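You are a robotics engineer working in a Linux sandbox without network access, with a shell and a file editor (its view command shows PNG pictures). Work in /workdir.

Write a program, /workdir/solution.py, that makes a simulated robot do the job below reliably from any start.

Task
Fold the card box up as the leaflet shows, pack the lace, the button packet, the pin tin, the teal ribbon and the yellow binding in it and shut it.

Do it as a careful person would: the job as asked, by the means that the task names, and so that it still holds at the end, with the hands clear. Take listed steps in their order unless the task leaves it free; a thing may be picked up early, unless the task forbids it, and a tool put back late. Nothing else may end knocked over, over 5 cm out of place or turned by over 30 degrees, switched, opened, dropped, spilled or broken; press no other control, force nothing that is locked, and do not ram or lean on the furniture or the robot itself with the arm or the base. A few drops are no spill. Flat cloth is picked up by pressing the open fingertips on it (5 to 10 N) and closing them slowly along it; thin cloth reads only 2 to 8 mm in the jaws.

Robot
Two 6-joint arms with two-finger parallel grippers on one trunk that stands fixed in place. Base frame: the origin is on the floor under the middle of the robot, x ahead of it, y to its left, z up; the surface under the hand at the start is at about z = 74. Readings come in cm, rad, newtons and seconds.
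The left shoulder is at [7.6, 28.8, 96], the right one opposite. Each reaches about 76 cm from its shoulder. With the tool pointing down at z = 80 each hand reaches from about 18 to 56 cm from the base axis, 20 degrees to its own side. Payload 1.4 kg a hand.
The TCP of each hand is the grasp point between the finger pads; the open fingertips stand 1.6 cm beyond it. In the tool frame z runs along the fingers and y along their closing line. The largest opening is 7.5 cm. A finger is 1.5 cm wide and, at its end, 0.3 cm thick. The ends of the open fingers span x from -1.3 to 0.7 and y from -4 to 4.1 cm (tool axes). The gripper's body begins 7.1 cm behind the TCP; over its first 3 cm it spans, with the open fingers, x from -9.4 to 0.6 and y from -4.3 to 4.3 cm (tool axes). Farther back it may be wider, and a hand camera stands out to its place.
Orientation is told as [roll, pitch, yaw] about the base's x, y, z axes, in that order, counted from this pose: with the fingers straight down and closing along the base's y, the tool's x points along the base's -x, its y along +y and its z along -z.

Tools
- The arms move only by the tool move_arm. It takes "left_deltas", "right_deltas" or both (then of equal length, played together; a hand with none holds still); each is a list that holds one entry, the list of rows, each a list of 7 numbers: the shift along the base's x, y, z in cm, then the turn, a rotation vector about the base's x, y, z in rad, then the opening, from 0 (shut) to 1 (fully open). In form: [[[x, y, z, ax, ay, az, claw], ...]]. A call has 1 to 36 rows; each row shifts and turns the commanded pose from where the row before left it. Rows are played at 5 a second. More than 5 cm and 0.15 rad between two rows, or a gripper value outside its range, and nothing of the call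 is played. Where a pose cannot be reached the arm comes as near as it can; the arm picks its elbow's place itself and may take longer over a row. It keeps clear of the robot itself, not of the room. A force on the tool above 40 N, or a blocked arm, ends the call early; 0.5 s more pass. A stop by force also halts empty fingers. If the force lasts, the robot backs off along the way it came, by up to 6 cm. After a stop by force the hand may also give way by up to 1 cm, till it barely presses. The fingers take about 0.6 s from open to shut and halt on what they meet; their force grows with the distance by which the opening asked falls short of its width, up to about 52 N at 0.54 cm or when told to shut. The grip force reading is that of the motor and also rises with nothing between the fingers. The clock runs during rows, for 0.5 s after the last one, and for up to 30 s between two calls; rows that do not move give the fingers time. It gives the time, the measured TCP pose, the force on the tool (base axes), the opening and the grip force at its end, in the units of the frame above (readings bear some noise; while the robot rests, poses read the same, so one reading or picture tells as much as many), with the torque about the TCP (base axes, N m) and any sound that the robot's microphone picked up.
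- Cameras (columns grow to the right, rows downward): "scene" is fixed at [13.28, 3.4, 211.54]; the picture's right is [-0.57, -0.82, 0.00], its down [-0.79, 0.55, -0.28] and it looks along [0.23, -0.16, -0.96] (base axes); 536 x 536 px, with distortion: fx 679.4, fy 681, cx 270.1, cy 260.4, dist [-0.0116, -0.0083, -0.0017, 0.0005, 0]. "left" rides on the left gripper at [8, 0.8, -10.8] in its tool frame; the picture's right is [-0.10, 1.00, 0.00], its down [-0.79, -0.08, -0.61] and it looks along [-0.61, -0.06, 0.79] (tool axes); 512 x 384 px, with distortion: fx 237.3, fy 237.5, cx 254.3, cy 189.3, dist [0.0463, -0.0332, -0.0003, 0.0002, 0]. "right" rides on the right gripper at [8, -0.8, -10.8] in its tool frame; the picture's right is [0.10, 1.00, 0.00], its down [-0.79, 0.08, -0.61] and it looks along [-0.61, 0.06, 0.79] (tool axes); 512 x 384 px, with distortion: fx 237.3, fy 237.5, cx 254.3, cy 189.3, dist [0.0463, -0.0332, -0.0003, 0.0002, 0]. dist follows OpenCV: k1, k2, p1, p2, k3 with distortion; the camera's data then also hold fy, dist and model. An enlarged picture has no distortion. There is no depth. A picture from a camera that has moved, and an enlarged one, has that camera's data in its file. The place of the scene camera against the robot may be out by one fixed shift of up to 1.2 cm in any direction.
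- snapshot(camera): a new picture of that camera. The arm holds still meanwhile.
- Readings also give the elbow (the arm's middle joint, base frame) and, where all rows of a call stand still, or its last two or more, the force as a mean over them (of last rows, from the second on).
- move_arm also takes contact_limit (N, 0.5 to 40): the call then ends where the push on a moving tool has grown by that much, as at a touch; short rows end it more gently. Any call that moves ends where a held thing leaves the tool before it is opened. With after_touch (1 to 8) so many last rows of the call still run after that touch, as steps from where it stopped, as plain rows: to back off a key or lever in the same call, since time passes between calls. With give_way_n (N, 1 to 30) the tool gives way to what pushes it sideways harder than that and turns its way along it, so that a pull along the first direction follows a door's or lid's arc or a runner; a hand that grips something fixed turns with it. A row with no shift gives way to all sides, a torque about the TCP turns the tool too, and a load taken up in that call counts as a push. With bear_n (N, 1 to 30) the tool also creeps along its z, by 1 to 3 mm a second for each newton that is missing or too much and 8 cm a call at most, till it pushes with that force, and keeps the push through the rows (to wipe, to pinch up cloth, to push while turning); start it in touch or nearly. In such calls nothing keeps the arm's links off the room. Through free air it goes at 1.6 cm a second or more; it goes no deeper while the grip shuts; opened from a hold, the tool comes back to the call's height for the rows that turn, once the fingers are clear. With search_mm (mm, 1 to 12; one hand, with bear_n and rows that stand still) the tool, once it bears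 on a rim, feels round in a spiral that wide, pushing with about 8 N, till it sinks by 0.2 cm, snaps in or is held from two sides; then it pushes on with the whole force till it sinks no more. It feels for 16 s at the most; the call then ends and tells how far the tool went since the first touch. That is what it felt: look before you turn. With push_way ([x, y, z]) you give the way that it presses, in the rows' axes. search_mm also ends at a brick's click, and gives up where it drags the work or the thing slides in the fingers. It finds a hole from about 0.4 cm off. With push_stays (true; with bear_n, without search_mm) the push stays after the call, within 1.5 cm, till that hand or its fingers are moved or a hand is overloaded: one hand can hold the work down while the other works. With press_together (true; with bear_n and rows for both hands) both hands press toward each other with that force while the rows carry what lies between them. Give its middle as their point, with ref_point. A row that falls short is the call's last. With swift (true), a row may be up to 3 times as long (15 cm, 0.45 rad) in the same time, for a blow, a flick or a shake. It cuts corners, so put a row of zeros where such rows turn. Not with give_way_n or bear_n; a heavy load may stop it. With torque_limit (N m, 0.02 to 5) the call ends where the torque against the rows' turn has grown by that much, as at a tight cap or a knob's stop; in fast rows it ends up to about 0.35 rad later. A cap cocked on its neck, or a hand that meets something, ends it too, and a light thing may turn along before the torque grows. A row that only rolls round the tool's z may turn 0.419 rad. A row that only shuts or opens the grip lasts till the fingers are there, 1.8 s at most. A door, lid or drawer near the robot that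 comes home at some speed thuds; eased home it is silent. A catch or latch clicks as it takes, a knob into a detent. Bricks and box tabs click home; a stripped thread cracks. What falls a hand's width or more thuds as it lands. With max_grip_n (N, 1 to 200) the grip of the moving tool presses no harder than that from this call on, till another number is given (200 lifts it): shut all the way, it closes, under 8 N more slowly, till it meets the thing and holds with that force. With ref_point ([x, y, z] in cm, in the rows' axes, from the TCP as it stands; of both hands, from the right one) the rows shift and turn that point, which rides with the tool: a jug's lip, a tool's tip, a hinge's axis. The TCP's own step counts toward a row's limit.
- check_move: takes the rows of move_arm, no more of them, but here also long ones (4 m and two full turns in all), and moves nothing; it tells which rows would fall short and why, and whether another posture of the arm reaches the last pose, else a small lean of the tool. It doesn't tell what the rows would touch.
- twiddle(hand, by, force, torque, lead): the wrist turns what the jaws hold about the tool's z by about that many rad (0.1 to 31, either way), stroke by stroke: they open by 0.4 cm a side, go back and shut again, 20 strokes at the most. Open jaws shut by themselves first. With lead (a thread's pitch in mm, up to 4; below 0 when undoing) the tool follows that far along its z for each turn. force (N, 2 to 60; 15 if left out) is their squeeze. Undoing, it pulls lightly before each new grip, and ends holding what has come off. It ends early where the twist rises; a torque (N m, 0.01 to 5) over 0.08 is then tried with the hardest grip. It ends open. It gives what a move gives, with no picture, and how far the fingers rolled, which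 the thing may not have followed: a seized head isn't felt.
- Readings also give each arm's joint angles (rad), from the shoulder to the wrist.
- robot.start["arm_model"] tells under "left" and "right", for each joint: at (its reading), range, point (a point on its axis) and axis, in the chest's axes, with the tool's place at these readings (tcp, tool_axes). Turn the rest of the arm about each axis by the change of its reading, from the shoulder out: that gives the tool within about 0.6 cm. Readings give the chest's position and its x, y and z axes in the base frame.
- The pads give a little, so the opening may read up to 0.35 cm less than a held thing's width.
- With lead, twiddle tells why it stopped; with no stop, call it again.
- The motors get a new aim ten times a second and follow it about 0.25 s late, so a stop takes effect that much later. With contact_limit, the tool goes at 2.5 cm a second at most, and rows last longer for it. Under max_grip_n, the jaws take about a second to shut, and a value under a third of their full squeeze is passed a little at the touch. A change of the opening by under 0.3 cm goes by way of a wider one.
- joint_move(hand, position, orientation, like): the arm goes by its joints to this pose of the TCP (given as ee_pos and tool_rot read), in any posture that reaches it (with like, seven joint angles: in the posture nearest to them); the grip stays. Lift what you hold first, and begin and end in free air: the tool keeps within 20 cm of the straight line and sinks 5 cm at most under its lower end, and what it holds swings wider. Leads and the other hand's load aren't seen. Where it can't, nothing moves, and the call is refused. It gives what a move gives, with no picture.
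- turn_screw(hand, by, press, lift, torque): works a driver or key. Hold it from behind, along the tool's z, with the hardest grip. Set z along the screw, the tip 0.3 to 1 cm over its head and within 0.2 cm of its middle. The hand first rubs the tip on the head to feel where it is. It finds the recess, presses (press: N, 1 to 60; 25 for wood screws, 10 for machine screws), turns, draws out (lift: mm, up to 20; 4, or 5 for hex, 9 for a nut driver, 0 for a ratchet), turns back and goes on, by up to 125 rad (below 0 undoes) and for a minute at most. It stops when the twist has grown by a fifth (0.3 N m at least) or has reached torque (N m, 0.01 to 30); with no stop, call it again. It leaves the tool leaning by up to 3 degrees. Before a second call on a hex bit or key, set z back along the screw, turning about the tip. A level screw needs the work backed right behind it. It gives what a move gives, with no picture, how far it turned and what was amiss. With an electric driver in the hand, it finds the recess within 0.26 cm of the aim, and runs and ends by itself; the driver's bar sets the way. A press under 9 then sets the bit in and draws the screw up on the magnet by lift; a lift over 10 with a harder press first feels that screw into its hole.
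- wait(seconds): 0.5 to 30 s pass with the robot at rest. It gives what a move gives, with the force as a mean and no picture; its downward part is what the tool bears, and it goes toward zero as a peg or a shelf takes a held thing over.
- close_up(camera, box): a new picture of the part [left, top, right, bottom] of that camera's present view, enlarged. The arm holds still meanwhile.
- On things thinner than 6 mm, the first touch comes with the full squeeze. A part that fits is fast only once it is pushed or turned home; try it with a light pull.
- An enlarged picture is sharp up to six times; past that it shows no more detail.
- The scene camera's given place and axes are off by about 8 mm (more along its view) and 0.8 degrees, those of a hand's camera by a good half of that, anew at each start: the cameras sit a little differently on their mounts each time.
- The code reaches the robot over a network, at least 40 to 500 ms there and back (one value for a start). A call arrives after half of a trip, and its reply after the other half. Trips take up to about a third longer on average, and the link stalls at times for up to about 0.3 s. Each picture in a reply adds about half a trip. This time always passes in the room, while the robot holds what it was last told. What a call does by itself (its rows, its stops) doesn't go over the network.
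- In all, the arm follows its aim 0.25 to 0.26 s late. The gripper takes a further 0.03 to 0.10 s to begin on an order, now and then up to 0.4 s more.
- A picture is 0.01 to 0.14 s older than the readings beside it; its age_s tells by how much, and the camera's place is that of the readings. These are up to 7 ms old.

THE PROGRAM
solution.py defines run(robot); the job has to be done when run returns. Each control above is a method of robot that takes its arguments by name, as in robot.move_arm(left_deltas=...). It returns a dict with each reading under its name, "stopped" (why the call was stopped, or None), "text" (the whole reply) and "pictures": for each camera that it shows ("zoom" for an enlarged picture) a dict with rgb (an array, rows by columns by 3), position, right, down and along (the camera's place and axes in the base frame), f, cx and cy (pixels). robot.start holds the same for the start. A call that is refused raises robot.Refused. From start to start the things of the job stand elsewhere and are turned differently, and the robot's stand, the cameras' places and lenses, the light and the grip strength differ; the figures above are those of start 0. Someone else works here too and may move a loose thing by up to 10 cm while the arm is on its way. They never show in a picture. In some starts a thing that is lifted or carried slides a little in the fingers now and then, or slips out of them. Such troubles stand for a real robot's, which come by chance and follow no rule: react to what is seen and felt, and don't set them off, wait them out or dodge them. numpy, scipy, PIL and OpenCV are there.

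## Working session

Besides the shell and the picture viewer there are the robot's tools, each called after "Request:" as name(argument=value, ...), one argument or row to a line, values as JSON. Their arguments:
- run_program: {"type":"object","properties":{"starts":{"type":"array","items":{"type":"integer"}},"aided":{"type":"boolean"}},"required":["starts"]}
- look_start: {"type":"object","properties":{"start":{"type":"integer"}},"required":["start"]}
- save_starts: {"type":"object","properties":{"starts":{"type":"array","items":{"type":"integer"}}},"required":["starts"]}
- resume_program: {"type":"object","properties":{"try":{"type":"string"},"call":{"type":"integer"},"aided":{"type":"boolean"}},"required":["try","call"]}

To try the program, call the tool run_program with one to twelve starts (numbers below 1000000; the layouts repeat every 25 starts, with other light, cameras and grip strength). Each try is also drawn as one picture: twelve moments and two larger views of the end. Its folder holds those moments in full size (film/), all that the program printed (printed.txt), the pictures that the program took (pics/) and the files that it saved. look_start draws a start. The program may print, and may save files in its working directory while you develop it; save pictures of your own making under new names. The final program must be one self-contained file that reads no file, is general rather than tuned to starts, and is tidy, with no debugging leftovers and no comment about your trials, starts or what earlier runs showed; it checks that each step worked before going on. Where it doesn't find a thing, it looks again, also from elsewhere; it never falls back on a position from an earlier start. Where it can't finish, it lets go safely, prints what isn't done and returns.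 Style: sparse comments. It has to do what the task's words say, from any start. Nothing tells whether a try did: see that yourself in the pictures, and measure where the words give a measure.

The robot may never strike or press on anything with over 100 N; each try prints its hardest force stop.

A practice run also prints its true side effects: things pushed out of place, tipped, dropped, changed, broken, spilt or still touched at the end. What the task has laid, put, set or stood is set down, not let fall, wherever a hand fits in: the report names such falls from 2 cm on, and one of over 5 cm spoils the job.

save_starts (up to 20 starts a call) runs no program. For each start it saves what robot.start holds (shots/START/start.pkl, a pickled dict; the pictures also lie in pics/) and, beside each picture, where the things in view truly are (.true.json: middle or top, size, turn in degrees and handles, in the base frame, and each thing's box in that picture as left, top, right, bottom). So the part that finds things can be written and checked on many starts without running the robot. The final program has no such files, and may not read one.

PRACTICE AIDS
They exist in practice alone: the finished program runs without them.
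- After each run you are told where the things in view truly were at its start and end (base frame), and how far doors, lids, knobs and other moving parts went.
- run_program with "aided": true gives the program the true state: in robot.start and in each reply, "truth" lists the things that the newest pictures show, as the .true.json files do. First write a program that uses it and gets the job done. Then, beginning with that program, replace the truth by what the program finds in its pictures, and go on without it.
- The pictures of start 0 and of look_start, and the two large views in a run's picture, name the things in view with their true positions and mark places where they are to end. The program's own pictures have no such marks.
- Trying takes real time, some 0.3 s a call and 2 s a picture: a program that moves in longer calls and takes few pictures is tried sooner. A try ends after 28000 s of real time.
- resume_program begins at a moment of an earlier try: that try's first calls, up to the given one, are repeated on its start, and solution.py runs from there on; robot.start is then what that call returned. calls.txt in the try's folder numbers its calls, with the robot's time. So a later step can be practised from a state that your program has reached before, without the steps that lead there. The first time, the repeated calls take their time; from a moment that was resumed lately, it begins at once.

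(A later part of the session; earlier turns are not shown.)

```bash
cd /workdir; ls; ls src dev; wc -l src/*; cat src/a_arm.py
```

```text
__pycache__
dev
pics
runs
shots
solution.py
src
start0
dev:
cal1.py
coll.py
coll2.py
coll3.py
e1.py
e2.py
e3.py
e4.py
e5.py
e6.py
e7.py
e8.py
e9.py
f1.py
f2.py
g1.py
g2.py
g3.py
g4.py
g5.py
g6.py
geo.py
h1.py
h2.py
ik.py
last.sh
leaf.py
logs.sh
mk.sh
pinch.py
rect.py
see0.py
servo.py
sheet.py
stiff.py
top.py
x_core.py
x_dev.py

src:
a_arm.py
b_box.py
d_fold.py
z_dev.py
  340 src/a_arm.py
   79 src/b_box.py
  312 src/d_fold.py
   67 src/z_dev.py
  798 total
import itertools

import cv2
import numpy as np
from scipy.spatial.transform import Rotation

X, Y, Z = np.eye(3)
DOWN = np.diag([-1.0, 1.0, -1.0])
OPEN = 7.5
JOINT_STIFFNESS = np.array([8000.0, 8000, 8000, 1000, 1000, 1000])  # N cm per rad
rad, deg, norm = np.radians, np.degrees, np.linalg.norm


class Trouble(Exception):
    pass


def vec(*a):
    return np.array(a, float)


def unit(v):
    return np.asarray(v, float) / norm(v)


def sin(a):
    return np.sin(rad(a))


def cos(a):
    return np.cos(rad(a))


def wrap(a, period=360):
    return (a + period / 2) % period - period / 2


def rot(v):
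    return cv2.Rodrigues(np.asarray(v, float))[0]


def turn(axis, angle):
    return rot(np.asarray(axis, float) * rad(angle))


def rotvec(R):
    return Rotation.from_matrix(R).as_rotvec()


def heading(a):
    return vec(cos(a), sin(a), 0)


def bearing(v):
    return deg(np.arctan2(v[1], v[0]))


def attitude(camera, toward=0.0, lean=0.0):
    """Fingers down, the camera on the side `camera`, the wrist then leaned over to the side `toward`."""
    return turn(np.cross(Z, heading(toward)), lean) @ turn(Z, camera - 180) @ DOWN


class Pose:
    """TCP place, tool axes and the opening in cm."""

    def __init__(self, p, R, w=0.0):
        self.p, self.R, self.w = np.asarray(p, float), R, w

    @classmethod
    def placing(cls, point, at, R, w=0.0):
        return cls(at - R @ point, R, w)

    def at(self, point):
        return self.p + np.asarray(point, float) @ self.R.T

    def shifted(self, d):
        return Pose(self.p + d, self.R, self.w)

    def opened(self, w):
        return Pose(self.p, self.R, w)

    def toward(self, other, t):
        return Pose(self.p + t * (other.p - self.p), rot(t * rotvec(other.R @ self.R.T)) @ self.R,
                    self.w + t * (other.w - self.w))


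def finger_points(w, depths=(0.0, 1.5, 3.0)):
    """Corners of both fingers' cross sections at these distances from their ends, in the tool frame."""
    return np.array([(x, s * (w / 2 + y), 1.6 - d) for d in depths for s in (-1, 1)
                     for x in (0.6, -0.5 - d) for y in (0, 0.3 + 0.34 * d)])


def finger_section(R, height, w=0.0):
    """The fingers' level cross section this high above their ends, as offsets from the TCP."""
    low, high = finger_points(w, [0]) @ R.T, finger_points(w, [1]) @ R.T
    return low + (high - low) * ((1.6 * R[2, 2] + height - low[:, 2]) / (high - low)[:, 2])[:, None]


def hand_bulk(pose):
    """Spheres round the hand: centres and radii."""
    y = pose.w / 2
    half = [(0, y, 0.5, 1), (-1.6, y, -3.1, 1.2), (-3.9, y, -3.7, 1), (-5, 2.4, -10.1, 1.7), (-8.3, 2.4, -7.3, 1.7), (-1.1, 2.6, -7.9, 1.7)]
    balls = np.array(half + [(x, -y, z, r) for x, y, z, r in half] +
                     [(-4.6, 0, -8, 3), (-8, 0, -10.2, 1.6), (-4.8, 0, -15, 2.7), (0.4, 0, -11.6, 1.6), (4, 0, -12, 1), (8.1, 0, -11.9, 1.8)])
    return pose.at(balls[:, :3]), balls[:, 3]


class Arm:
    def __init__(self, name, start):
        self.name, self.sign = name, 1.0 if name == 'right' else -1.0
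        model, chest = start['arm_model'][name], np.array(start['chest position'])
        self.live = [0, 1, 3, 4, 5, 6]
        self.home, self.limits = np.array(model['at'])[self.live], np.array(model['range'])[self.live]
        self.points = np.array(model['point'])[self.live] + chest
        self.axes = np.array([unit(model['axis'][i]) for i in self.live])
        self.tcp = np.array(model['tcp']) + chest
        self.tool = Rotation.from_matrix(np.array(model['tool_axes']).T).as_matrix()
        tcp, _, pts, _ = self.forward(np.zeros(6))
        self.foot = vec(*pts[0, :2], pts[1, 2])
        self.offset, self.upper = pts[1, 0] - pts[0, 0], pts[2, 2] - pts[1, 2]
        fore = pts[3] - pts[2]
        self.fore, self.crank = norm(fore[::2]), np.arctan2(-fore[0], fore[2])
        self.wrist = pts[4, 2] - pts[3, 2]
        self.hand = vec(tcp[0] - pts[5, 0], 0, abs(tcp[1] - pts[0, 1]))
        self.error = np.zeros(6)  # true joint angles less their readings
        self.read(start)
        self.sent = self.reading

    def read(self, reply):
        R = Rotation.from_euler('xyz', reply[self.name + '_tool_rot']).as_matrix() @ DOWN
        self.reading = Pose(reply[self.name + '_ee_pos'], R, reply[self.name + '_gripper_width'])
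        self.q = self.inverse(self.reading)[0]
        self.width = self.reading.w

    def forward(self, q):
        R, t, pts, axes = np.eye(3), np.zeros(3), [], []
        for p, a, d in zip(self.points, self.axes, q - self.home):
            pts.append(R @ p + t)
            axes.append(R @ a)
            S = rot(a * d)
            t, R = t + R @ (p - S @ p), R @ S
        return R @ self.tcp + t, R @ self.tool, np.array(pts), np.array(axes)

    def inverse(self, pose):
        """Joint angles for a pose, and how far (about cm) it is from the arm's limits."""
        z = pose.R[:, 2]
        w = pose.p - pose.R @ self.hand - self.foot
        azimuth = np.arctan2(w[1], w[0])
        out = vec(np.cos(azimuth), np.sin(azimuth), 0)
        pitch = np.arctan2(z @ out, z[2]) % (2 * np.pi)
        r, up = w @ out - self.offset - self.wrist * np.sin(pitch), w[2] - self.wrist * np.cos(pitch)
        d, a, b = np.hypot(r, up), self.upper, self.fore
        bend = np.arccos(np.clip((d * d - a * a - b * b) / (2 * a * b), -1, 1))
        q2, q3 = np.arctan2(r, up) - np.arctan2(b * np.sin(bend), a + b * np.cos(bend)), bend + self.crank
        x0 = np.cos(pitch) * out - np.sin(pitch) * Z
        swing = np.arccos(np.clip(self.sign * (z[1] * out[0] - z[0] * out[1]), -1, 1))
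        roll = self.sign * np.arctan2(-x0 @ pose.R[:, 1], x0 @ pose.R[:, 0])
        q = vec(self.sign * azimuth, q2, q3, pitch - q2 - q3, swing, roll)
        return q, min(a + b - d, 20 * np.minimum(q - self.limits[:, 0], self.limits[:, 1] - q).min())

    def slack(self, pose):
        """How far (about cm) the pose is from the arm's limits and from the robot's body."""
        centres, radii = hand_bulk(pose)
        plate = norm(np.maximum(0, centres[:, ::2] - (15, 85)), axis=1)
        shoulder = np.hypot(norm(centres[:, :2] - self.foot[:2], axis=1) - 7.5, np.maximum(0, centres[:, 2] - 103))
        return min(self.inverse(pose)[1], 1 + (np.minimum(plate, shoulder) - radii).min())

    def posed(self, q, w):
        return Pose(*self.forward(q)[:2], w)

    @property
    def pose(self):
        return self.posed(self.q + self.error, self.width)

    def give(self, pose, force, point):
        """How far the soft joints yield while this point of the tool exerts the force."""
        _, _, pts, axes = self.forward(self.inverse(pose)[0])
        return np.cross(axes, pose.at(point) - pts) @ force / JOINT_STIFFNESS

    def lag(self):
        return self.inverse(self.sent)[0] - self.q

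    def felt(self, point):
        """The force that this point of the tool exerts, judged by the joints' lag."""
        p, R, pts, axes = self.forward(self.q)
        root = np.sqrt(JOINT_STIFFNESS)
        return np.linalg.lstsq(np.cross(axes, p + R @ point - pts) / root[:, None], self.lag() * root, rcond=None)[0]

    def order(self, pose, give=0.0):
        """The command that brings the hand to the pose; one too far ahead would count as a blocked arm."""
        q = self.inverse(pose)[0] - self.error
        if np.any(give):
            here, ahead = self.posed(q, 0), self.posed(q + give, 0)
            q = q + give / max(1, np.abs(give).max() / 0.3, norm(ahead.p - here.p) / 10.3,
                               norm(rotvec(ahead.R @ here.R.T)) / 0.37)
        return self.posed(q, pose.w)

    def step_to(self, order):
        row = [*(order.p - self.sent.p), *rotvec(order.R @ self.sent.R.T), np.clip(order.w / OPEN, 0, 1)]
        self.sent = order
        return [float(a) for a in row]

    def pushing(self, pose, point, force):
        """The order that makes this point of the tool exert the force at the pose."""
        return self.order(pose, self.give(pose, force, point))

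    def bulk(self, pose):
        """Spheres round the hand, wrist and forearm."""
        _, _, pts, axes = self.forward(self.inverse(pose)[0])
        centres, radii = hand_bulk(pose)
        out = axes[4] * np.sign(axes[4] @ (pts[4] - pts[3]))
        wrist = [pts[4] + 2.8 * out, pts[4], 0.7 * (pts[4] - 4 * out) + 0.3 * pts[3]]
        return np.vstack([centres, wrist, np.linspace(pts[3], pts[2], 5)]), np.r_[radii, 3.6, 2.7, 3.7, 5.2, 3.9, 3.5, 4.2, 6]

    def sweep(self, steps):
        """The bulk at each step (pose, point, force), both where the hand is and where it is told to be."""
        bulks = [self.bulk(p) for pose, point, force in steps for p in (pose, self.pushing(pose, point, force))]
        return np.vstack([b[0] for b in bulks]), np.concatenate([b[1] for b in bulks])


def gap(a, b):
    return (norm(a[0][:, None] - b[0], axis=2) - a[1][:, None] - b[1]).min()


class Rig:
    def __init__(self, robot):
        self.robot, self.reply, self.safe = robot, robot.start, 83.0
        self.left, self.right = self.arms = Arm('left', robot.start), Arm('right', robot.start)

    def other(self, arm):
        return self.left if arm is self.right else self.right

    def note(self, reply):
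        if 'left_ee_pos' in reply:
            self.reply = reply
            for arm in self.arms:
                arm.read(reply)
        return reply

    def play(self, paths, step=2.0, swing=0.12, hold=0, snap=False, **options):
        """Plays straight lines through each arm's orders; False if the robot stopped or fell short."""
        rows, last = [], [arm.sent for arm in paths]
        for goals in zip(*paths.values()):
            n = max(1, *(int(np.ceil(max(norm(b.p - a.p) / step, norm(rotvec(b.R @ a.R.T)) / swing))) for a, b in zip(last, goals)))
            rows += [[a.toward(b, (k + 1) / n) for a, b in zip(last, goals)] for k in range(n)]
            last = goals
        if snap:
            rows = [[pose.opened(end.w) for pose, end in zip(row, last)] for row in rows]
        rows += [last] * hold
        for i in range(0, len(rows), 36):
            deltas = {arm.name + '_deltas': [[arm.step_to(row[k]) for row in rows[i:i + 36]]] for k, arm in enumerate(paths)}
            reply = self.note(self.robot.move_arm(**deltas, **options))
            if reply['stopped'] or 'as far as' in reply['text']:
                for arm in self.arms if reply['stopped'] else paths:
                    arm.sent = arm.reading.opened(arm.sent.w)
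                return False
        return True

    def send(self, arm, orders, **options):
        return self.play({arm: orders}, **options)

    def go(self, arm, *poses, **options):
        return self.send(arm, [arm.order(p) for p in poses], **options)

    def route(self, arm, goal, height):
        """Poses that lead to the goal at the height or above and round the other arm, or None."""
        def above(pose):
            return pose.shifted(Z * max(0, height - pose.at(finger_points(pose.w))[:, 2].min()))

        def leg(a, b):
            return [above(arm.posed(q, goal.w)) for q in np.linspace(a, b, int(np.abs(b - a).max() / 0.15) + 2)[1:]]
        other = self.other(arm)
        taken = other.bulk(other.pose), other.bulk(other.sent)
        here = arm.pose.opened(arm.sent.w)

        def room(pose):
            bulk = arm.bulk(pose)
            return min(gap(bulk, taken[0]), gap(bulk, taken[1]), arm.slack(pose) + 1)
        need = min(1.5, room(here) - 0.2, room(goal) - 0.2)
        qa, qb = arm.inverse(above(here))[0], arm.inverse(above(goal))[0]
        random = np.random.default_rng(0)
        for spread in np.linspace(0, 1, 120):
            via = qa + (qb - qa) * (0.5 + random.choice((-0.5, 0.5), 6) * (spread > 0) * random.random(6) ** 0.5)
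            via += spread * random.normal((-0.2, 0, 0, 0, 0, 0), (0.3, 0.3, 0.3, 0.3, 0.2, 0.5))
            way = leg(qa, via) + leg(via, qb)
            if all(room(pose) > need for pose in way[:-1]):
                return [above(here), *way, goal]

    def travel(self, arm, goal, height):
        way = self.route(arm, goal, height)
        if way is None:
            self.park(self.other(arm), False)
            way = self.route(arm, goal, height)
        if way is None or not self.go(arm, *way, step=3.5, swing=0.14, snap=True):
            raise Trouble('the %s hand cannot get where it is needed' % arm.name)

    def park(self, arm, insist=True):
        goal = Pose(vec(27, -30 * arm.sign, 92), attitude(180 + 10 * arm.sign), arm.sent.w)
        if insist:
            self.travel(arm, goal, self.safe)
        elif way := self.route(arm, goal, self.safe):
            self.go(arm, *way, step=3.5, swing=0.14)

    def settle(self, arm, pose, rounds=2):
        """Takes up the joints' friction, so that the hand truly stands at the pose."""
        for _ in range(rounds):
            if norm(arm.pose.p - pose.p) < 0.15:
                break
            self.send(arm, [arm.order(pose, 0.8 * arm.lag())])

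    def touch(self, arm, pose, point, depth=1.8):
        """Lowers the hand until it bears lightly on what lies under the point; gives the pose there."""
        self.go(arm, pose.shifted(0.5 * Z), step=1.0)
        for down in np.arange(0.3, depth, 0.45):
            before = arm.pose.at(point)[2]
            self.go(arm, pose.shifted(-down * Z), step=0.4)
            if before - arm.pose.at(point)[2] < 0.15:
                break
        return arm.pose.opened(pose.w)

    def bear(self, arm, pose, point, force, **options):
        return self.send(arm, [arm.pushing(pose, point, force)], step=0.8, swing=0.05, **options)

    def let_up(self, arm, by=3.0):
        here = arm.pose.opened(arm.sent.w)
        self.go(arm, here.shifted(0.5 * Z), here.shifted(by * Z), step=1.2, swing=0.06)

    def follow(self, arm, steps, gain=0.5):
        """Leads the hand through (pose, point, expected force), making up for what it falls behind.
        False if it is stopped, or overshoots because nothing resists."""
        extra = np.zeros(6)
        for pose, point, force in steps:
            give = arm.give(pose, force, point)
            if not self.send(arm, [arm.order(pose, give + extra)], step=1.0, swing=0.06):
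                return False
            trace(arm, point)
            if (arm.pose.at(point) - pose.at(point)) @ force > 2.0 * norm(force):
                return False
            extra += gain * (arm.lag() - give - extra)
        return True
```

```bash
cd /workdir; cat src/b_box.py src/z_dev.py
```

```text
THICK = 0.3


def mirrored(half):
    return half + [(-u, v) for u, v in half[::-1]]


def blank():
    """name: parent, a point on the crease, the way out from it, outline; (u, v) in cm from the base's middle."""
    panels = {
        'base': (None, (0, 0), (1, 0), mirrored([(9.15, -8.15), (9.15, 8.15)])),
        'front': ('base', (0, -8.15), (0, -1), mirrored([(9.2, -12.96), (9.2, -8.15)])),
        'top': ('front', (0, -12.96), (0, -1), mirrored([(8.8, -13.63), (8.8, -12.96)])),
        'inner': ('top', (0, -13.63), (0, -1), mirrored([(3.3, -18.15), (3.55, -18.45), (6.55, -18.45),
                                                         (6.8, -18.15), (8.6, -18.15), (8.8, -13.63)])),
        'back': ('base', (0, 8.15), (0, 1), mirrored([(9.15, 8.15), (9.15, 12.96)])),
        'lid': ('back', (0, 12.96), (0, 1), mirrored([(8.7, 12.96), (8.7, 28.25)])),
        'flap': ('lid', (0, 28.25), (0, 1), mirrored([(8.1, 28.25), (7.05, 32.2)])),
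    }
    for name, s in (('near', -1), ('far', 1)):
        def side(points):
            return [(s * u, v) for u, v in points[::s]]
        wall = name + ' wall'
        panels[wall] = ('base', (9.15 * s, 0), (s, 0), side([(9.15, -7.85), (13.95, -7.85), (13.95, 7.85), (9.15, 7.85)]))
        panels[name + ' front ear'] = (wall, (9.35 * s, -7.83), (0, -1), side(
            [(9.35, -13.75), (12.75, -13.75), (13.75, -11.75), (13.75, -7.83), (9.35, -7.83)]))
        panels[name + ' back ear'] = (wall, (9.35 * s, 7.83), (0, 1), side(
            [(9.35, 7.83), (13.75, 7.83), (13.75, 11.3), (12.75, 13.3), (9.35, 13.3)]))
        panels[name + ' wing'] = ('lid', (8.7 * s, 20.6), (s, 0), side(
            [(8.7, 13.6), (9.4, 13.7), (10.2, 14.2), (11.2, 15.3), (12.0, 16.6), (12.65, 18.0), (12.65, 26.0), (8.7, 27.5)]))
    return panels


PANELS = blank()


class Box:
    def __init__(self, origin, yaw):
        self.origin, self.yaw = np.asarray(origin, float), yaw
        self.angle = dict.fromkeys(PANELS, 0.0)

    @property
    def R(self):
        return turn(Z, self.yaw)

    def at(self, u, v, z=0.0):
        return self.origin + self.R @ (u, v, z)

    def local(self, p):
        return (p - self.origin) @ self.R

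    def frame(self, name, angles=None):
        """R, t that take the flat blank's (u, v, height over the card's middle) to where this panel is."""
        parent, hinge, out, _ = PANELS[name]
        if parent is None:
            return self.R, self.origin + Z * THICK / 2
        R, t = self.frame(parent, angles)
        S = turn(np.cross((*out, 0), Z), (angles or {}).get(name, self.angle[name]))
        hinge = vec(*hinge, 0)
        return R @ S, t + R @ (hinge - S @ hinge)

    def crease(self, name):
        """A point on the panel's crease, the way the unfolded panel points, and the way it first moves."""
        parent, hinge, out, _ = PANELS[name]
        R, t = self.frame(parent)
        return R @ (*hinge, 0) + t, R @ (*out, 0), R @ Z

    def clearance(self, points, skip=()):
        """How far these points stay from the panels that stand up."""
        least = 9.0
        for name, (_, _, _, outline) in PANELS.items():
            R, t = self.frame(name)
            outline = np.c_[outline, np.zeros(len(outline))]
            if name not in skip and (outline @ R[2] + t[2]).max() > self.origin[2] + 1:
                p = (points - t) @ R
                least = min(least, norm(p - np.clip(p, outline.min(0), outline.max(0)), axis=1).min())
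        return least


np.set_printoptions(precision=2, suppress=True, linewidth=220)
def log(*a):
    with open('log.txt', 'a') as f:
        print(*a, file=f)
TRUE={'left side':'near wall','right side':'far wall','left front ear':'near front ear','right front ear':'far front ear','left back ear':'near back ear','right back ear':'far back ear','front wall':'front','wall top':'top','inner wall':'inner','back wall':'back','lid':'lid','left lid wing':'near wing','right lid wing':'far wing','lid flap':'flap'}
ABBR={'near wall':'nW','far wall':'fW','near front ear':'nF','far front ear':'fF','near back ear':'nB','far back ear':'fB','front':'F','top':'T','inner':'I','back':'B','lid':'L','near wing':'nw','far wing':'fw','flap':'fl'}
DEV={'rig':None,'true':None,'watch':[], 'seen':set()}
def truth_in(r):
    b=DEV['true']; DEV['seen']=set()
    for t in r.get('truth',[]):
        if t['name']=='card box':
            if b is None: b=DEV['true']=Box([0,0,74],0)
            b.origin=vec(t['centre'][0],t['centre'][1],74); b.yaw=t['yaw']; DEV['tilt']=(t.get('tilt'),t['centre'][2])
    T={t['name']:t for t in r.get('truth',[])}
    for k,v in TRUE.items():
        if 'card box '+k in T and b is not None:
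            b.angle[v]=T['card box '+k]['now']; DEV['seen'].add(v)
    DEV.setdefault('things',{}).update({k:v for k,v in T.items() if not k.startswith('card')})
def tstate(names=None):
    b=DEV['true']
    if b is None: return ''
    return '(%.1f %.1f %.0f%s) '%(*b.origin[:2],b.yaw,' tilt%s'%(DEV['tilt'],) if DEV['tilt'][0] else '')+' '.join('%s%.0f%s'%(ABBR[n],b.angle[n],'' if n in DEV['seen'] else '?') for n in ABBR if (n in names if names else abs(b.angle[n])>1))
def trace(arm,point,tag='  .'):
    b=DEV['true']
    if b is not None and DEV.get('verbose',1): log(tag,arm.name[0],'tip',b.local(arm.pose.at(point)),'F',arm.felt(np.asarray(point,float))@b.R,'w%.2f lag%.2f %.1f'%(arm.width,np.abs(arm.lag()).max(),norm(arm.sent.p-arm.reading.p)),tstate(DEV['watch']))
_note=Rig.note
def note2(self,reply):
    truth_in(reply); DEV['calls']=DEV.get('calls',0)+1
    notes=[l for l in reply['text'].split('\n') if not l.startswith(('clock','left_','right_','chest')) and 'allow a turn' not in l and 'stops so far' not in l and 'picture' not in l and l!='taken']
    if notes: log('NOTE',[n[:170] for n in notes])
    return _note(self,reply)
Rig.note=note2
import pickle,glob
def mark(tag):
    n=DEV.get('calls',0)+DEV.get('base',0); rig=DEV['rig']; b=DEV['true']
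    log('== %s call %d t%.0f'%(tag,n,rig.reply['clock']),tstate())
    pickle.dump({'arms':[(vars(a.sent),a.error) for a in rig.arms],'true':b and vars(b),'reply':{k:v for k,v in rig.reply.items() if k!='pictures'},'things':DEV.get('things'),'extra':DEV['save']() if 'save' in DEV else None},open('state%d.pkl'%n,'wb'))
def zoom(rig,uvz=(0,0,2),half=20):
    sc=DEV['scene']; p=DEV['true'].at(*uvz); d=p-sc['position']; z=d@sc['along']
    c=sc['f']*np.array([d@sc['right'],d@sc['down']])/z+[sc['cx'],sc['cy']]; w=half*sc['f']/z
    rig.note(rig.robot.close_up(camera='scene',box=[int(c[0]-w),int(c[1]-w),int(c[0]+w),int(c[1]+w)]))
def snap(rig,name): rig.note(rig.robot.snapshot(camera=name))
def dev_rig(robot,run=None,base=0):
    if run:
        S=DEV['loaded']=pickle.load(open(glob.glob('/workdir/runs/%s*/state%d.pkl'%(run,base))[0],'rb'))
        for k,v in S['reply'].items(): robot.start.setdefault(k,v)
    rig=DEV['rig']=Rig(robot); DEV['base']=base
    if run:
        for a,(s,e) in zip(rig.arms,S['arms']): a.sent=Pose(**s); a.error=e
        if S['true']: DEV['true']=Box([0,0,74],0); vars(DEV['true']).update(S['true']); DEV['tilt']=(0,0)
        DEV['things']=S['things']
    r=rig.note(robot.snapshot(camera='scene')); DEV['scene']=r['pictures']['scene']
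    return rig

def park(rig,arm): rig.park(arm)
def parks(rig):
    for a in sorted(rig.arms,key=lambda a:a.sign*a.pose.p[1]): park(rig,a)
def look(rig,tag): parks(rig); snap(rig,'scene'); mark(tag)
EDGE={0:27.5,1:27,2:27,3:23,4:26,5:22,6:33,7:22,8:31,9:27,10:32,11:22,12:28,13:23.5,14:22,15:28.5,16:22.5,17:17,18:22,19:32}
def which(box):
    import json
    best=None
    for s in range(20):
        t=[t for t in json.load(open('/workdir/shots/%d/pics/000_scene.true.json'%s))['things'] if t['name']=='card box']
        if t and norm(vec(*t[0]['centre'][:2])-box.origin[:2])<.3: return s
```

```bash
cd /workdir; cat src/d_fold.py
```

```text
HOLD_FORCE = 24.0
LIFT_GAP, LIFT_ROLL = 3.5, -12.0


def lowest(R, y=0.0):
    """The corner of a fingertip that comes lowest."""
    return vec(0.55 * np.clip(-R[2, 0] / 0.1, -1, 1), y, 1.6)


def hand_points(pose):
    return pose.at(finger_points(pose.w, np.arange(0, 8, 0.7)))


class Crease:
    """A crease that lies on the table, seen along it: x runs inward from it, z up. The edge to be lifted lies
    `reach` outside it, or, where that is negative, on the other side."""

    def __init__(self, box, name, along, camera, lean, reach, lead=15):
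        point, out, _ = box.crease(name)
        self.out, self.reach = out * np.sign(reach), abs(reach)
        self.axis = np.cross(self.out, Z)
        self.point, self.camera, self.lean, self.lead = point + along * self.axis, camera, lean, lead

    def at(self, x, z):
        return self.point - x * self.out + z * Z

    def axes(self, roll):
        """Fingers closing across the crease; a positive roll lifts the outer one."""
        side = bearing(self.camera * self.axis) - self.camera * np.clip(self.lean / 2, -6, 6)
        return turn(self.axis, roll) @ attitude(side, side, self.lean)

    def tip(self, outer, w):
        R = self.axes(0)
        return lowest(R, outer * np.sign(R[:, 1] @ self.out) * w / 2)

    def pose(self, outer, x, z, roll, w):
        return Pose.placing(self.tip(outer, w), self.at(x, z), self.axes(roll), w)

    def force(self, a, push, moment):
        """A push along the panel at the angle a, and what it takes to give this moment."""
        return (moment / self.reach * (Z * cos(a) - self.out * sin(a))) - push * (self.out * cos(a) + Z * sin(a))

    def on_edge(self, a, push=0.0, moment=0.0, under=0.0):
        """The outer pad pressed on the edge of the panel at the angle a: pose, fingertip and force."""
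        pose = self.pose(1, -self.reach * cos(a), self.reach * sin(a) - 0.15 - under, LIFT_ROLL + 0.7 * max(0, a - 8), OPEN)
        return pose, self.tip(1, OPEN), self.force(a, push, moment)

    def arc(self, a, under=0.0):
        """The outer finger behind the panel at the angle a."""
        r = self.reach - np.interp(a, [25, 45, 75, 110, 140], [0, 0.4, 1.3, 1.4, 0.9])
        r -= max(0, self.reach - 5) * np.interp(a, [0, 60], [0, 0.22])
        x, z = -r * cos(a) - 0.15 * sin(a), max(-0.15 - under, r * sin(a) - np.interp(a, [25, 45, 75], [0.7 + under, 0.7, 0]))
        w = np.interp(a, [20, 60], [OPEN, LIFT_GAP])
        moment = np.interp(a, [0, 12, 30, 60, 135], [0, 19, 17, 18, 22]) * self.reach / (self.reach - 0.5)
        return (self.pose(1, x, z, np.interp(a, [50, 110], [-self.lead, 0]), w), self.tip(1, w),
                self.force(a, np.interp(a, [25, 60], [22 / self.reach, 0]), moment))

    def pressed(self, a, force):
        pose, tip, _ = self.arc(a)
        return pose, tip, force * (Z * cos(a + 10) - self.out * sin(a + 10))


class Folder:
    def __init__(self, rig, box):
        self.rig, self.box = rig, box

    def holds(self, arm, spots, force=HOLD_FORCE, boxes=None):
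        """Ways to pin the card down with the shut fingers: (merit, pose)."""
        ways = []
        for spot in spots:
            home = bearing(arm.foot - spot)
            for camera, (toward, lean) in itertools.product((-70, -35, 0, 35, 70), [(0, 0), *itertools.product((-90, -45, 0, 45), (14, 28))]):
                R = attitude(home + arm.sign * camera, home - arm.sign * toward, lean)
                pose = Pose.placing(lowest(R), spot, R)
                slack = arm.slack(pose)
                if slack > 1 and all(box.clearance(hand_points(pose)) > 1 for box in boxes or [self.box]):
                    ways.append((min(slack, 4) / 2 - lean / 15 - abs(camera) / 100, pose))
        return ways

    def pair(self, works, spots, line=None, force=HOLD_FORCE):
        """The best of the works (merit, arm, key steps, plan), with a hold for the other hand."""
        best, holds = None, {}
        rated = []
        for merit, arm, steps, plan in works:
            slack = min(arm.slack(step[0]) for step in steps)
            if slack > 0.8:
                rated.append((merit + min(4, slack) / 2, arm, steps, plan))
        for merit, arm, steps, plan in sorted(rated, key=lambda w: -w[0])[:30]:
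            holder = self.rig.other(arm)
            if holder not in holds:
                holds[holder] = [(m, pose, holder.sweep([(pose, lowest(pose.R), -force * Z)])) for m, pose in self.holds(holder, spots)]
            swept = arm.sweep(steps)
            for m, pose, bulk in holds[holder]:
                room = gap(swept, bulk)
                off = 0 if line is None else abs((pose.p - steps[0][0].p) @ line)
                total = merit + m + min(room, 4) - off * off / 6
                if room > 1 and (best is None or total > best[0]):
                    best = total, arm, plan, pose, room
        if best is None:
            raise Trouble('the hands cannot both reach the box')
        log('pair', best[1].name, best[2] if isinstance(best[2], tuple) else '', 'hold', self.box.local(best[3].p), best[3].R[:, 2], 'room %.1f merit %.1f' % (best[4], best[0]))
        return best[1:4]

    def pin(self, arm, pose, force=HOLD_FORCE, brace=0.0):
        point = lowest(pose.R)
        self.rig.travel(arm, pose.shifted(2 * Z), self.box.origin[2] + 8)
        pose = self.rig.touch(arm, pose, point)
        self.rig.send(arm, [arm.pushing(pose, point, -force * Z + k * brace) for k in (0, 1)], step=0.8, swing=0.05)

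    def plan_fold(self, name, reach, lead, places, spots, keys):
        works = []
        for arm, along, camera, lean in itertools.product(self.rig.arms, places, (-1, 1), (-20, -10, 10, 20, 30)):
            c = Crease(self.box, name, along, camera, lean, reach, lead)
            works.append((-abs(lean - 8) / 12, arm, keys(c), (along, camera, lean, reach, lead)))
        return self.pair(works, spots, c.axis)

    def slide(self, goal):
        """Presses a fingertip of each hand on the flat blank and slides it to where the goal lies."""
        rig, box = self.rig, self.box
        n = int(max(norm(goal.origin - box.origin) / 2, abs(goal.yaw - box.yaw) / 5)) + 2
        way = [Box(box.origin + t * (goal.origin - box.origin), box.yaw + t * (goal.yaw - box.yaw)) for t in np.linspace(0, 1, n)]
        paths = {}
        for arm, v in ((rig.left, 21), (rig.right, -6)):
            ways = []
            for u, lean in itertools.product((-6, -3, 0, 3, 6), (0, 12, 24)):
                home = bearing(arm.foot - box.at(u, v))
                R = attitude(home, home, lean)
                poses = [Pose.placing(lowest(R), b.at(u, v, THICK), turn(Z, b.yaw - box.yaw) @ R) for b in way]
                inside = min(poses[0].p[0], poses[-1].p[0]) - self.table_edge
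                ways.append((min(4, inside - 2, arm.slack(poses[0]), arm.slack(poses[-1])) - lean / 20 - abs(u) / 10, poses))
            paths[arm] = max(ways, key=lambda w: w[0])[1]
        for arm, poses in paths.items():
            rig.travel(arm, poses[0].shifted(2 * Z), box.origin[2] + 6)
            level = rig.touch(arm, poses[0], lowest(poses[0].R)).p - poses[0].p
            paths[arm] = [pose.shifted(level) for pose in poses]
        pull = {arm: 3.5 * (poses[-1].p - poses[0].p) / max(2, norm(poses[-1].p - poses[0].p)) for arm, poses in paths.items()}
        rig.play({arm: [arm.pushing(poses[0], lowest(poses[0].R), -6 * Z)] +
                  [arm.pushing(pose, lowest(pose.R), pull[arm] - 6 * Z) for pose in poses] for arm, poses in paths.items()}, step=1.0, swing=0.06)
        for arm, poses in paths.items():
            log('slid', arm.pose.p - poses[-1].p)
        rig.play({arm: [arm.pushing(arm.pose, lowest(arm.pose.R), -4 * Z), arm.order(arm.pose.shifted(0.5 * Z)), arm.order(arm.pose.shifted(4 * Z))]
                  for arm in paths}, step=1.0, swing=0.06)

    def find_level(self, arm, c, pose, tip, height):
        """Brings the finger down on the table beside the panel, and sets the crease's height by it."""
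        start = pose.shifted(1.3 * c.out)
        self.rig.travel(arm, start.shifted(2 * Z), self.box.origin[2] + height)
        c.point = c.point + Z * (self.rig.touch(arm, start, tip).at(tip)[2] - start.at(tip)[2] + 0.08)
        trace(arm, tip, 'touch')

    def lever(self, arm, c, moment, to, under=0.0, push=8.0):
        """Presses the outer pad on the edge and takes it up till the crease gives; False if the edge slips off."""
        rig, (edge, tip, _) = self.rig, c.on_edge(0, under=under)
        if under:
            rig.travel(arm, edge.shifted(1.3 * c.out + 3 * Z), self.box.origin[2] + 3)
            rig.go(arm, edge.shifted(1.3 * c.out), step=1.0)
        else:
            self.find_level(arm, c, edge, tip, 3)
            edge = c.on_edge(0)[0]
        forces = ((0, 0), (push, 0)) if under else ((0, 4), (push, 4), (push + 1, 3), (push + 1, 2), (push, 1.2))
        rig.send(arm, [arm.pushing(edge, tip, -f * c.out - down * Z) for f, down in forces], step=0.8, swing=0.05, hold=1)
        trace(arm, tip, 'slide')
        found = (arm.pose.at(tip) - edge.at(tip)) @ c.out
        held = abs(found) < 2.2
        if held:
            c.point = c.point + found * c.out
        for angles in np.linspace(0, to, 12).reshape(4, 3):
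            if held:
                rig.send(arm, [arm.pushing(*c.on_edge(a, push, moment * min(1, a / 15), under)) for a in angles], step=1.0, swing=0.06)
                trace(arm, tip, 'up')
                held = norm(arm.pose.at(tip) - c.on_edge(angles[-1], under=under)[0].at(tip)) < 2.5
        if held:
            rig.send(arm, [arm.pushing(*c.on_edge(*step, under)) for step in ((0.6 * to, push, moment / 2), (5, 5, 0), (4, -2, 0))], step=1.5, swing=0.08)
            trace(arm, tip, 'down')
        rig.let_up(arm, 2)
        return held

    def bend(self, arm, c, rest, to, under=0.0, press=0.0):
        """Gets the outer pad under the panel's edge, pushes it over to the angle, and lets it back gently."""
        rig, (first, tip, _) = self.rig, c.arc(0, under)
        if under:
            rig.travel(arm, first.shifted(1.3 * c.out + 3 * Z), self.box.origin[2] + 3)
            rig.go(arm, first.shifted(1.3 * c.out), step=1.0)
        else:
            self.find_level(arm, c, first, tip, 3)
        rig.send(arm, [arm.pushing(c.arc(0, under)[0], tip, -f * c.out - (0 if under else 2) * Z) for f in (1, 5)], step=0.8, swing=0.05)
        trace(arm, tip, 'slide')
        angles = [a for a in (10, 17, 25, 35, 45, 60, 75, 90, 105, 120) if rest < a < to - 3] + [to] * 2
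        if not rig.follow(arm, [c.arc(a, under) for a in angles]):
            rig.let_up(arm, 2)
            return False
        if press:
            off = arm.pose.p - c.arc(to)[0].p
            for f in np.linspace(8, press, 4):
                pose, tip, force = c.pressed(135 + 1.3 * (f - 6), f)
                rig.bear(arm, pose.shifted(off), tip, force)
                trace(arm, tip, 'press')
        rig.go(arm, *[c.arc(a)[0] for a in np.linspace(to - 5, 0.7 * to - 30, 5)], step=1.2)
        rig.let_up(arm, 4)
        return True

    def set_up(self, arm, pose, hold, force=HOLD_FORCE, brace=0.0):
        """Brings the working hand over its place and pins the card with the other."""
        self.rig.travel(arm, pose.shifted(6 * Z), self.box.origin[2] + 8)
        self.pin(self.rig.other(arm), hold, force, brace)

    def loosen_far_wall(self, under):
        box = self.box
        arm, plan, hold = self.plan_fold('far wall', -23.1, 0, (-4, 0, 4), [box.at(10.8, v, THICK) for v in (-4, 0, 4)],
                                         lambda c: [c.on_edge(0, -2), c.on_edge(0, 8), c.on_edge(32, 8, 40)])
        c = Crease(box, 'far wall', *plan)
        self.set_up(arm, c.on_edge(0)[0], hold, brace=4 * c.out)
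        held = self.lever(arm, c, 40, 32, under)
        self.rig.let_up(self.rig.other(arm), 7)
        return held

    def fold_side(self, name, under=0.0, to=135, press=20):
        box, s = self.box, -1 if name.startswith('near') else 1
        spots = [box.at(s * u, v, THICK) for u in (-6, -3, 0, 3) for v in (-5, 0, 5)]
        spots = [p for p in spots if p[0] > self.table_edge + 2]
        arm, plan, hold = self.plan_fold(name, 4.8, 14, (-5, 0, 5), spots, lambda c: [
            (c.arc(0)[0].shifted(1.3 * c.out), Z, 0 * Z), *(c.arc(a) for a in (10, 50, 90, to)), c.pressed(155, press)])
        c = Crease(box, name, *plan)
        self.set_up(arm, c.arc(0)[0], hold, brace=3 * c.out)
        done = self.bend(arm, c, 5, to, under, press)
        self.rig.let_up(self.rig.other(arm), 7)
        return done

    def grip_wall(self, name, along, camera, lean, w, box=None):
        return Crease(box or self.box, name, along, camera, lean, 4.8).pose(0, 0, 2.2, 0, w)

    def loosen(self, name, spots, walls, to=40):
        """Pins a flat panel and tips the rest up by a standing wall, so that the panel's edge stays off the table."""
        rig, box = self.rig, self.box
        hinge, out, _ = box.crease(name)
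        hinge, out = vec(*hinge[:2], box.origin[2]), heading(bearing(out))

        def tipped(pose, a):
            S = turn(np.cross(Z, out), a)
            return Pose(hinge + S @ (pose.p - hinge), S @ pose.R, pose.w), 0 * Z, S @ Z * 2.0 * (a > 0)
        works = []
        for arm, *plan in itertools.product(rig.arms, walls, (-5, 0, 5), (-1, 1), (-24, -12, 0, 12, 24)):
            grip = self.grip_wall(*plan, 0)
            works.append((-abs(plan[3]) / 25 - abs(plan[1]) / 10, arm, [tipped(grip, a) for a in (0, to / 2, to)], tuple(plan)))
        arm, plan, hold = self.pair(works, [box.at(u, v, THICK) for u, v in spots])
        grip = self.grip_wall(*plan, 3.5)
        self.set_up(arm, grip, hold, 20)
        rig.go(arm, grip, step=1.2)
        rig.settle(arm, grip)
        grip = arm.pose.opened(0)
        rig.send(arm, [arm.sent.opened(0)], hold=2)
        rig.send(arm, [arm.pushing(*tipped(grip, a)) for a in np.linspace(0, to, 6)], step=1.2, swing=0.06)
        trace(arm, 0 * Z, 'tipped')
        rig.go(arm, *[tipped(grip, a)[0] for a in np.linspace(to, 1, 5)], step=1.2, swing=0.06)
        rig.send(arm, [arm.sent.opened(3.5)], hold=1)
        rig.let_up(arm, 5)
        rig.let_up(rig.other(arm), 7)

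    def ear_arc(self, name, R, angles):
        """Poses of the shut fingers that push the ear's upper edge to these angles."""
        hinge, out, normal = self.box.crease(name)
        up = np.cross(out, normal)
        hinge = hinge + 4.3 * up * np.sign(up[2])
        section = finger_section(R, 1.6)
        middle = section.mean(0)
        poses = []
        for a in angles:
            n = normal * cos(a) - out * sin(a)
            at = hinge + 3.5 * (out * cos(a) + normal * sin(a)) - n * (THICK / 2 + ((section - middle) @ n).max())
            poses.append(Pose(at - middle, R))
        return poses

    def plan_ear(self, name, spots):
        works, (hinge, out, normal) = [], self.box.crease(name)
        pushes = np.array([normal * cos(a) - out * sin(a) for a in (30, 60, 90, 120, 150)]).T
        for arm in self.rig.arms:
            home = bearing(arm.foot - hinge)
            for camera, (toward, lean) in itertools.product(range(-100, 101, 25), [(0, 0), *itertools.product(range(0, 360, 45), (10, 20))]):
                R = attitude(home + camera, home + toward, lean)
                overhang = ((finger_section(R, 2) @ pushes).max(0) - (finger_section(R, 1) @ pushes).max(0)).max()
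                if overhang < 0.7:
                    works.append((-lean / 30 - 8 * overhang, arm, [(pose, Z, 0 * Z) for pose in self.ear_arc(name, R, (-40, 45, 150))], R))
        return self.pair(works, spots)

    def tuck_ear(self, arm, name, R, to):
        rig, start = self.rig, self.box.angle[name] - 25
        poses = self.ear_arc(name, R, np.linspace(start, to, 9))
        rig.travel(arm, poses[0], self.box.origin[2] + 7)
        rig.go(arm, *poses, step=1.0)
        rig.settle(arm, poses[-1])
        trace(arm, vec(0, 0, 1.6), 'ear')
        rig.go(arm, *self.ear_arc(name, R, np.linspace(to, to - 65, 4)), step=1.0)
        rig.let_up(arm, 4)

    def fold_ear(self, name, to):
        s = 1 if 'front' in name else -1
        arm, R, hold = self.plan_ear(name, [self.box.at(u, s * v, THICK) for u in (-3, 0, 3) for v in (2, 5)])
        self.set_up(arm, self.ear_arc(name, R, [self.box.angle[name] - 25])[0], hold, 15)
        self.tuck_ear(arm, name, R, to)
        self.rig.let_up(self.rig.other(arm), 7)

    def roll_steps(self, c):
        """The inner finger takes the inner wall over the top and down; the outer one comes down behind the front wall."""
        steps = []
        for x, z, w, roll, fx, fz in ((-7.6, 4.2, 6, -8, 0, 0), (-5.0, 6.0, 6, -8, 1.5, 1), (-2.4, 7.4, 6, -8, 2.5, 0.5), (0, 7.9, 6, -8, 3, 0),
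                                      (1.6, 8.0, 6, -8, 5, -1.5), (3.0, 7.4, 6, -8, 4.5, -4), (4.0, 6.2, 6, -8, 2.5, -6),
                                      (4.4, 4.8, 6, -8, 0, -7), (3.9, 3.5, 4.4, -5, 0, -7), (3.0, 2.4, 3.2, -2, 2, -6),
                                      (1.9, 1.9, 2.0, 0, 4, -4), (1.0, 1.8, 0.9, 0, 5, -3)):
            steps.append((c.pose(-1, x, z, roll, w), c.tip(-1, w), fz * Z - fx * c.out))
        return steps
```

```bash
cd /workdir; cat dev/g6.py; cat dev/mk.sh dev/logs.sh; cat dev/sheet.py; ls runs | tail -8; ls runs/051*/ runs/051*/pics | head -60
```

```text
def run(robot):
  try:
    rig=dev_rig(robot,'051',121); box=DEV['true']; fo=Folder(rig,box); fo.table_edge=22
    for end in ('front','back'):
      for side in ('near','far'):
        name='%s %s ear'%(side,end); DEV['watch']=[name,side+' wall']
        fo.fold_ear(name,112); look(rig,name)
    DEV['watch']=['front','top','inner','near wall','far wall','near front ear','far front ear','back','lid']
    fo.loosen('front',[(u,-10.3) for u in (-2,0,2)],('near wall','far wall')); look(rig,'front loose')
  except Trouble as e: log(e)
#!/bin/bash
cd /workdir; cat src/[a-y]_*.py src/z_dev.py "$@" > solution.py; python3 -m py_compile solution.py
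#!/bin/bash
cd /workdir; for d in $(ls -d runs/* | sort -V | tail -$1); do echo "#### $d"; cat $d/log.txt | grep -v "times; it has" | cut -c1-${W:-170}; grep -v '^$' $d/printed.txt | tail -${T:-3}; done
import sys,glob,cv2,numpy as np,os
run=sorted(glob.glob('/workdir/runs/*'))[-1] if len(sys.argv)<2 or sys.argv[1]=='-' else glob.glob('/workdir/runs/%s*'%sys.argv[1])[0]
pat=sys.argv[2] if len(sys.argv)>2 else 'zoom'
cols=int(sys.argv[3]) if len(sys.argv)>3 else 4
sz=int(sys.argv[4]) if len(sys.argv)>4 else 400
f=[p for p in sorted(glob.glob(run+'/pics/*.png')) if any(k in os.path.basename(p) for k in pat.split(',')) and not os.path.basename(p).startswith('000')]
if len(sys.argv)>5: f=eval('f[%s]'%sys.argv[5])
ims=[]
for p in f:
    im=cv2.imread(p); k=sz/max(im.shape[:2]); im=cv2.resize(im,None,fx=k,fy=k,interpolation=cv2.INTER_AREA)
    o=np.zeros((sz,sz,3),np.uint8); o[:im.shape[0],:im.shape[1]]=im[:sz,:sz]
    cv2.putText(o,os.path.basename(p)[:-4],(3,14),0,.5,(0,255,255),1); ims.append(o)
while len(ims)%cols: ims.append(np.zeros((sz,sz,3),np.uint8))
cv2.imwrite('/tmp/a.png',np.vstack([np.hstack(ims[i:i+cols]) for i in range(0,len(ims),cols)]))
print(run,len(f))
049_start14
050_start14
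051_start14
052_start14
053_start0
053_start14
053_start6
053_start9
runs/051_start14/:
calls.txt
film
film.png
log.txt
pics
printed.txt
solution.py
state121.pkl
state73.pkl
state88.pkl

runs/051_start14/pics:
052_scene.json
052_scene.png
053_scene.json
053_scene.png
094_scene.json
094_scene.png
112_scene.json
112_scene.png
150_scene.json
150_scene.png
```

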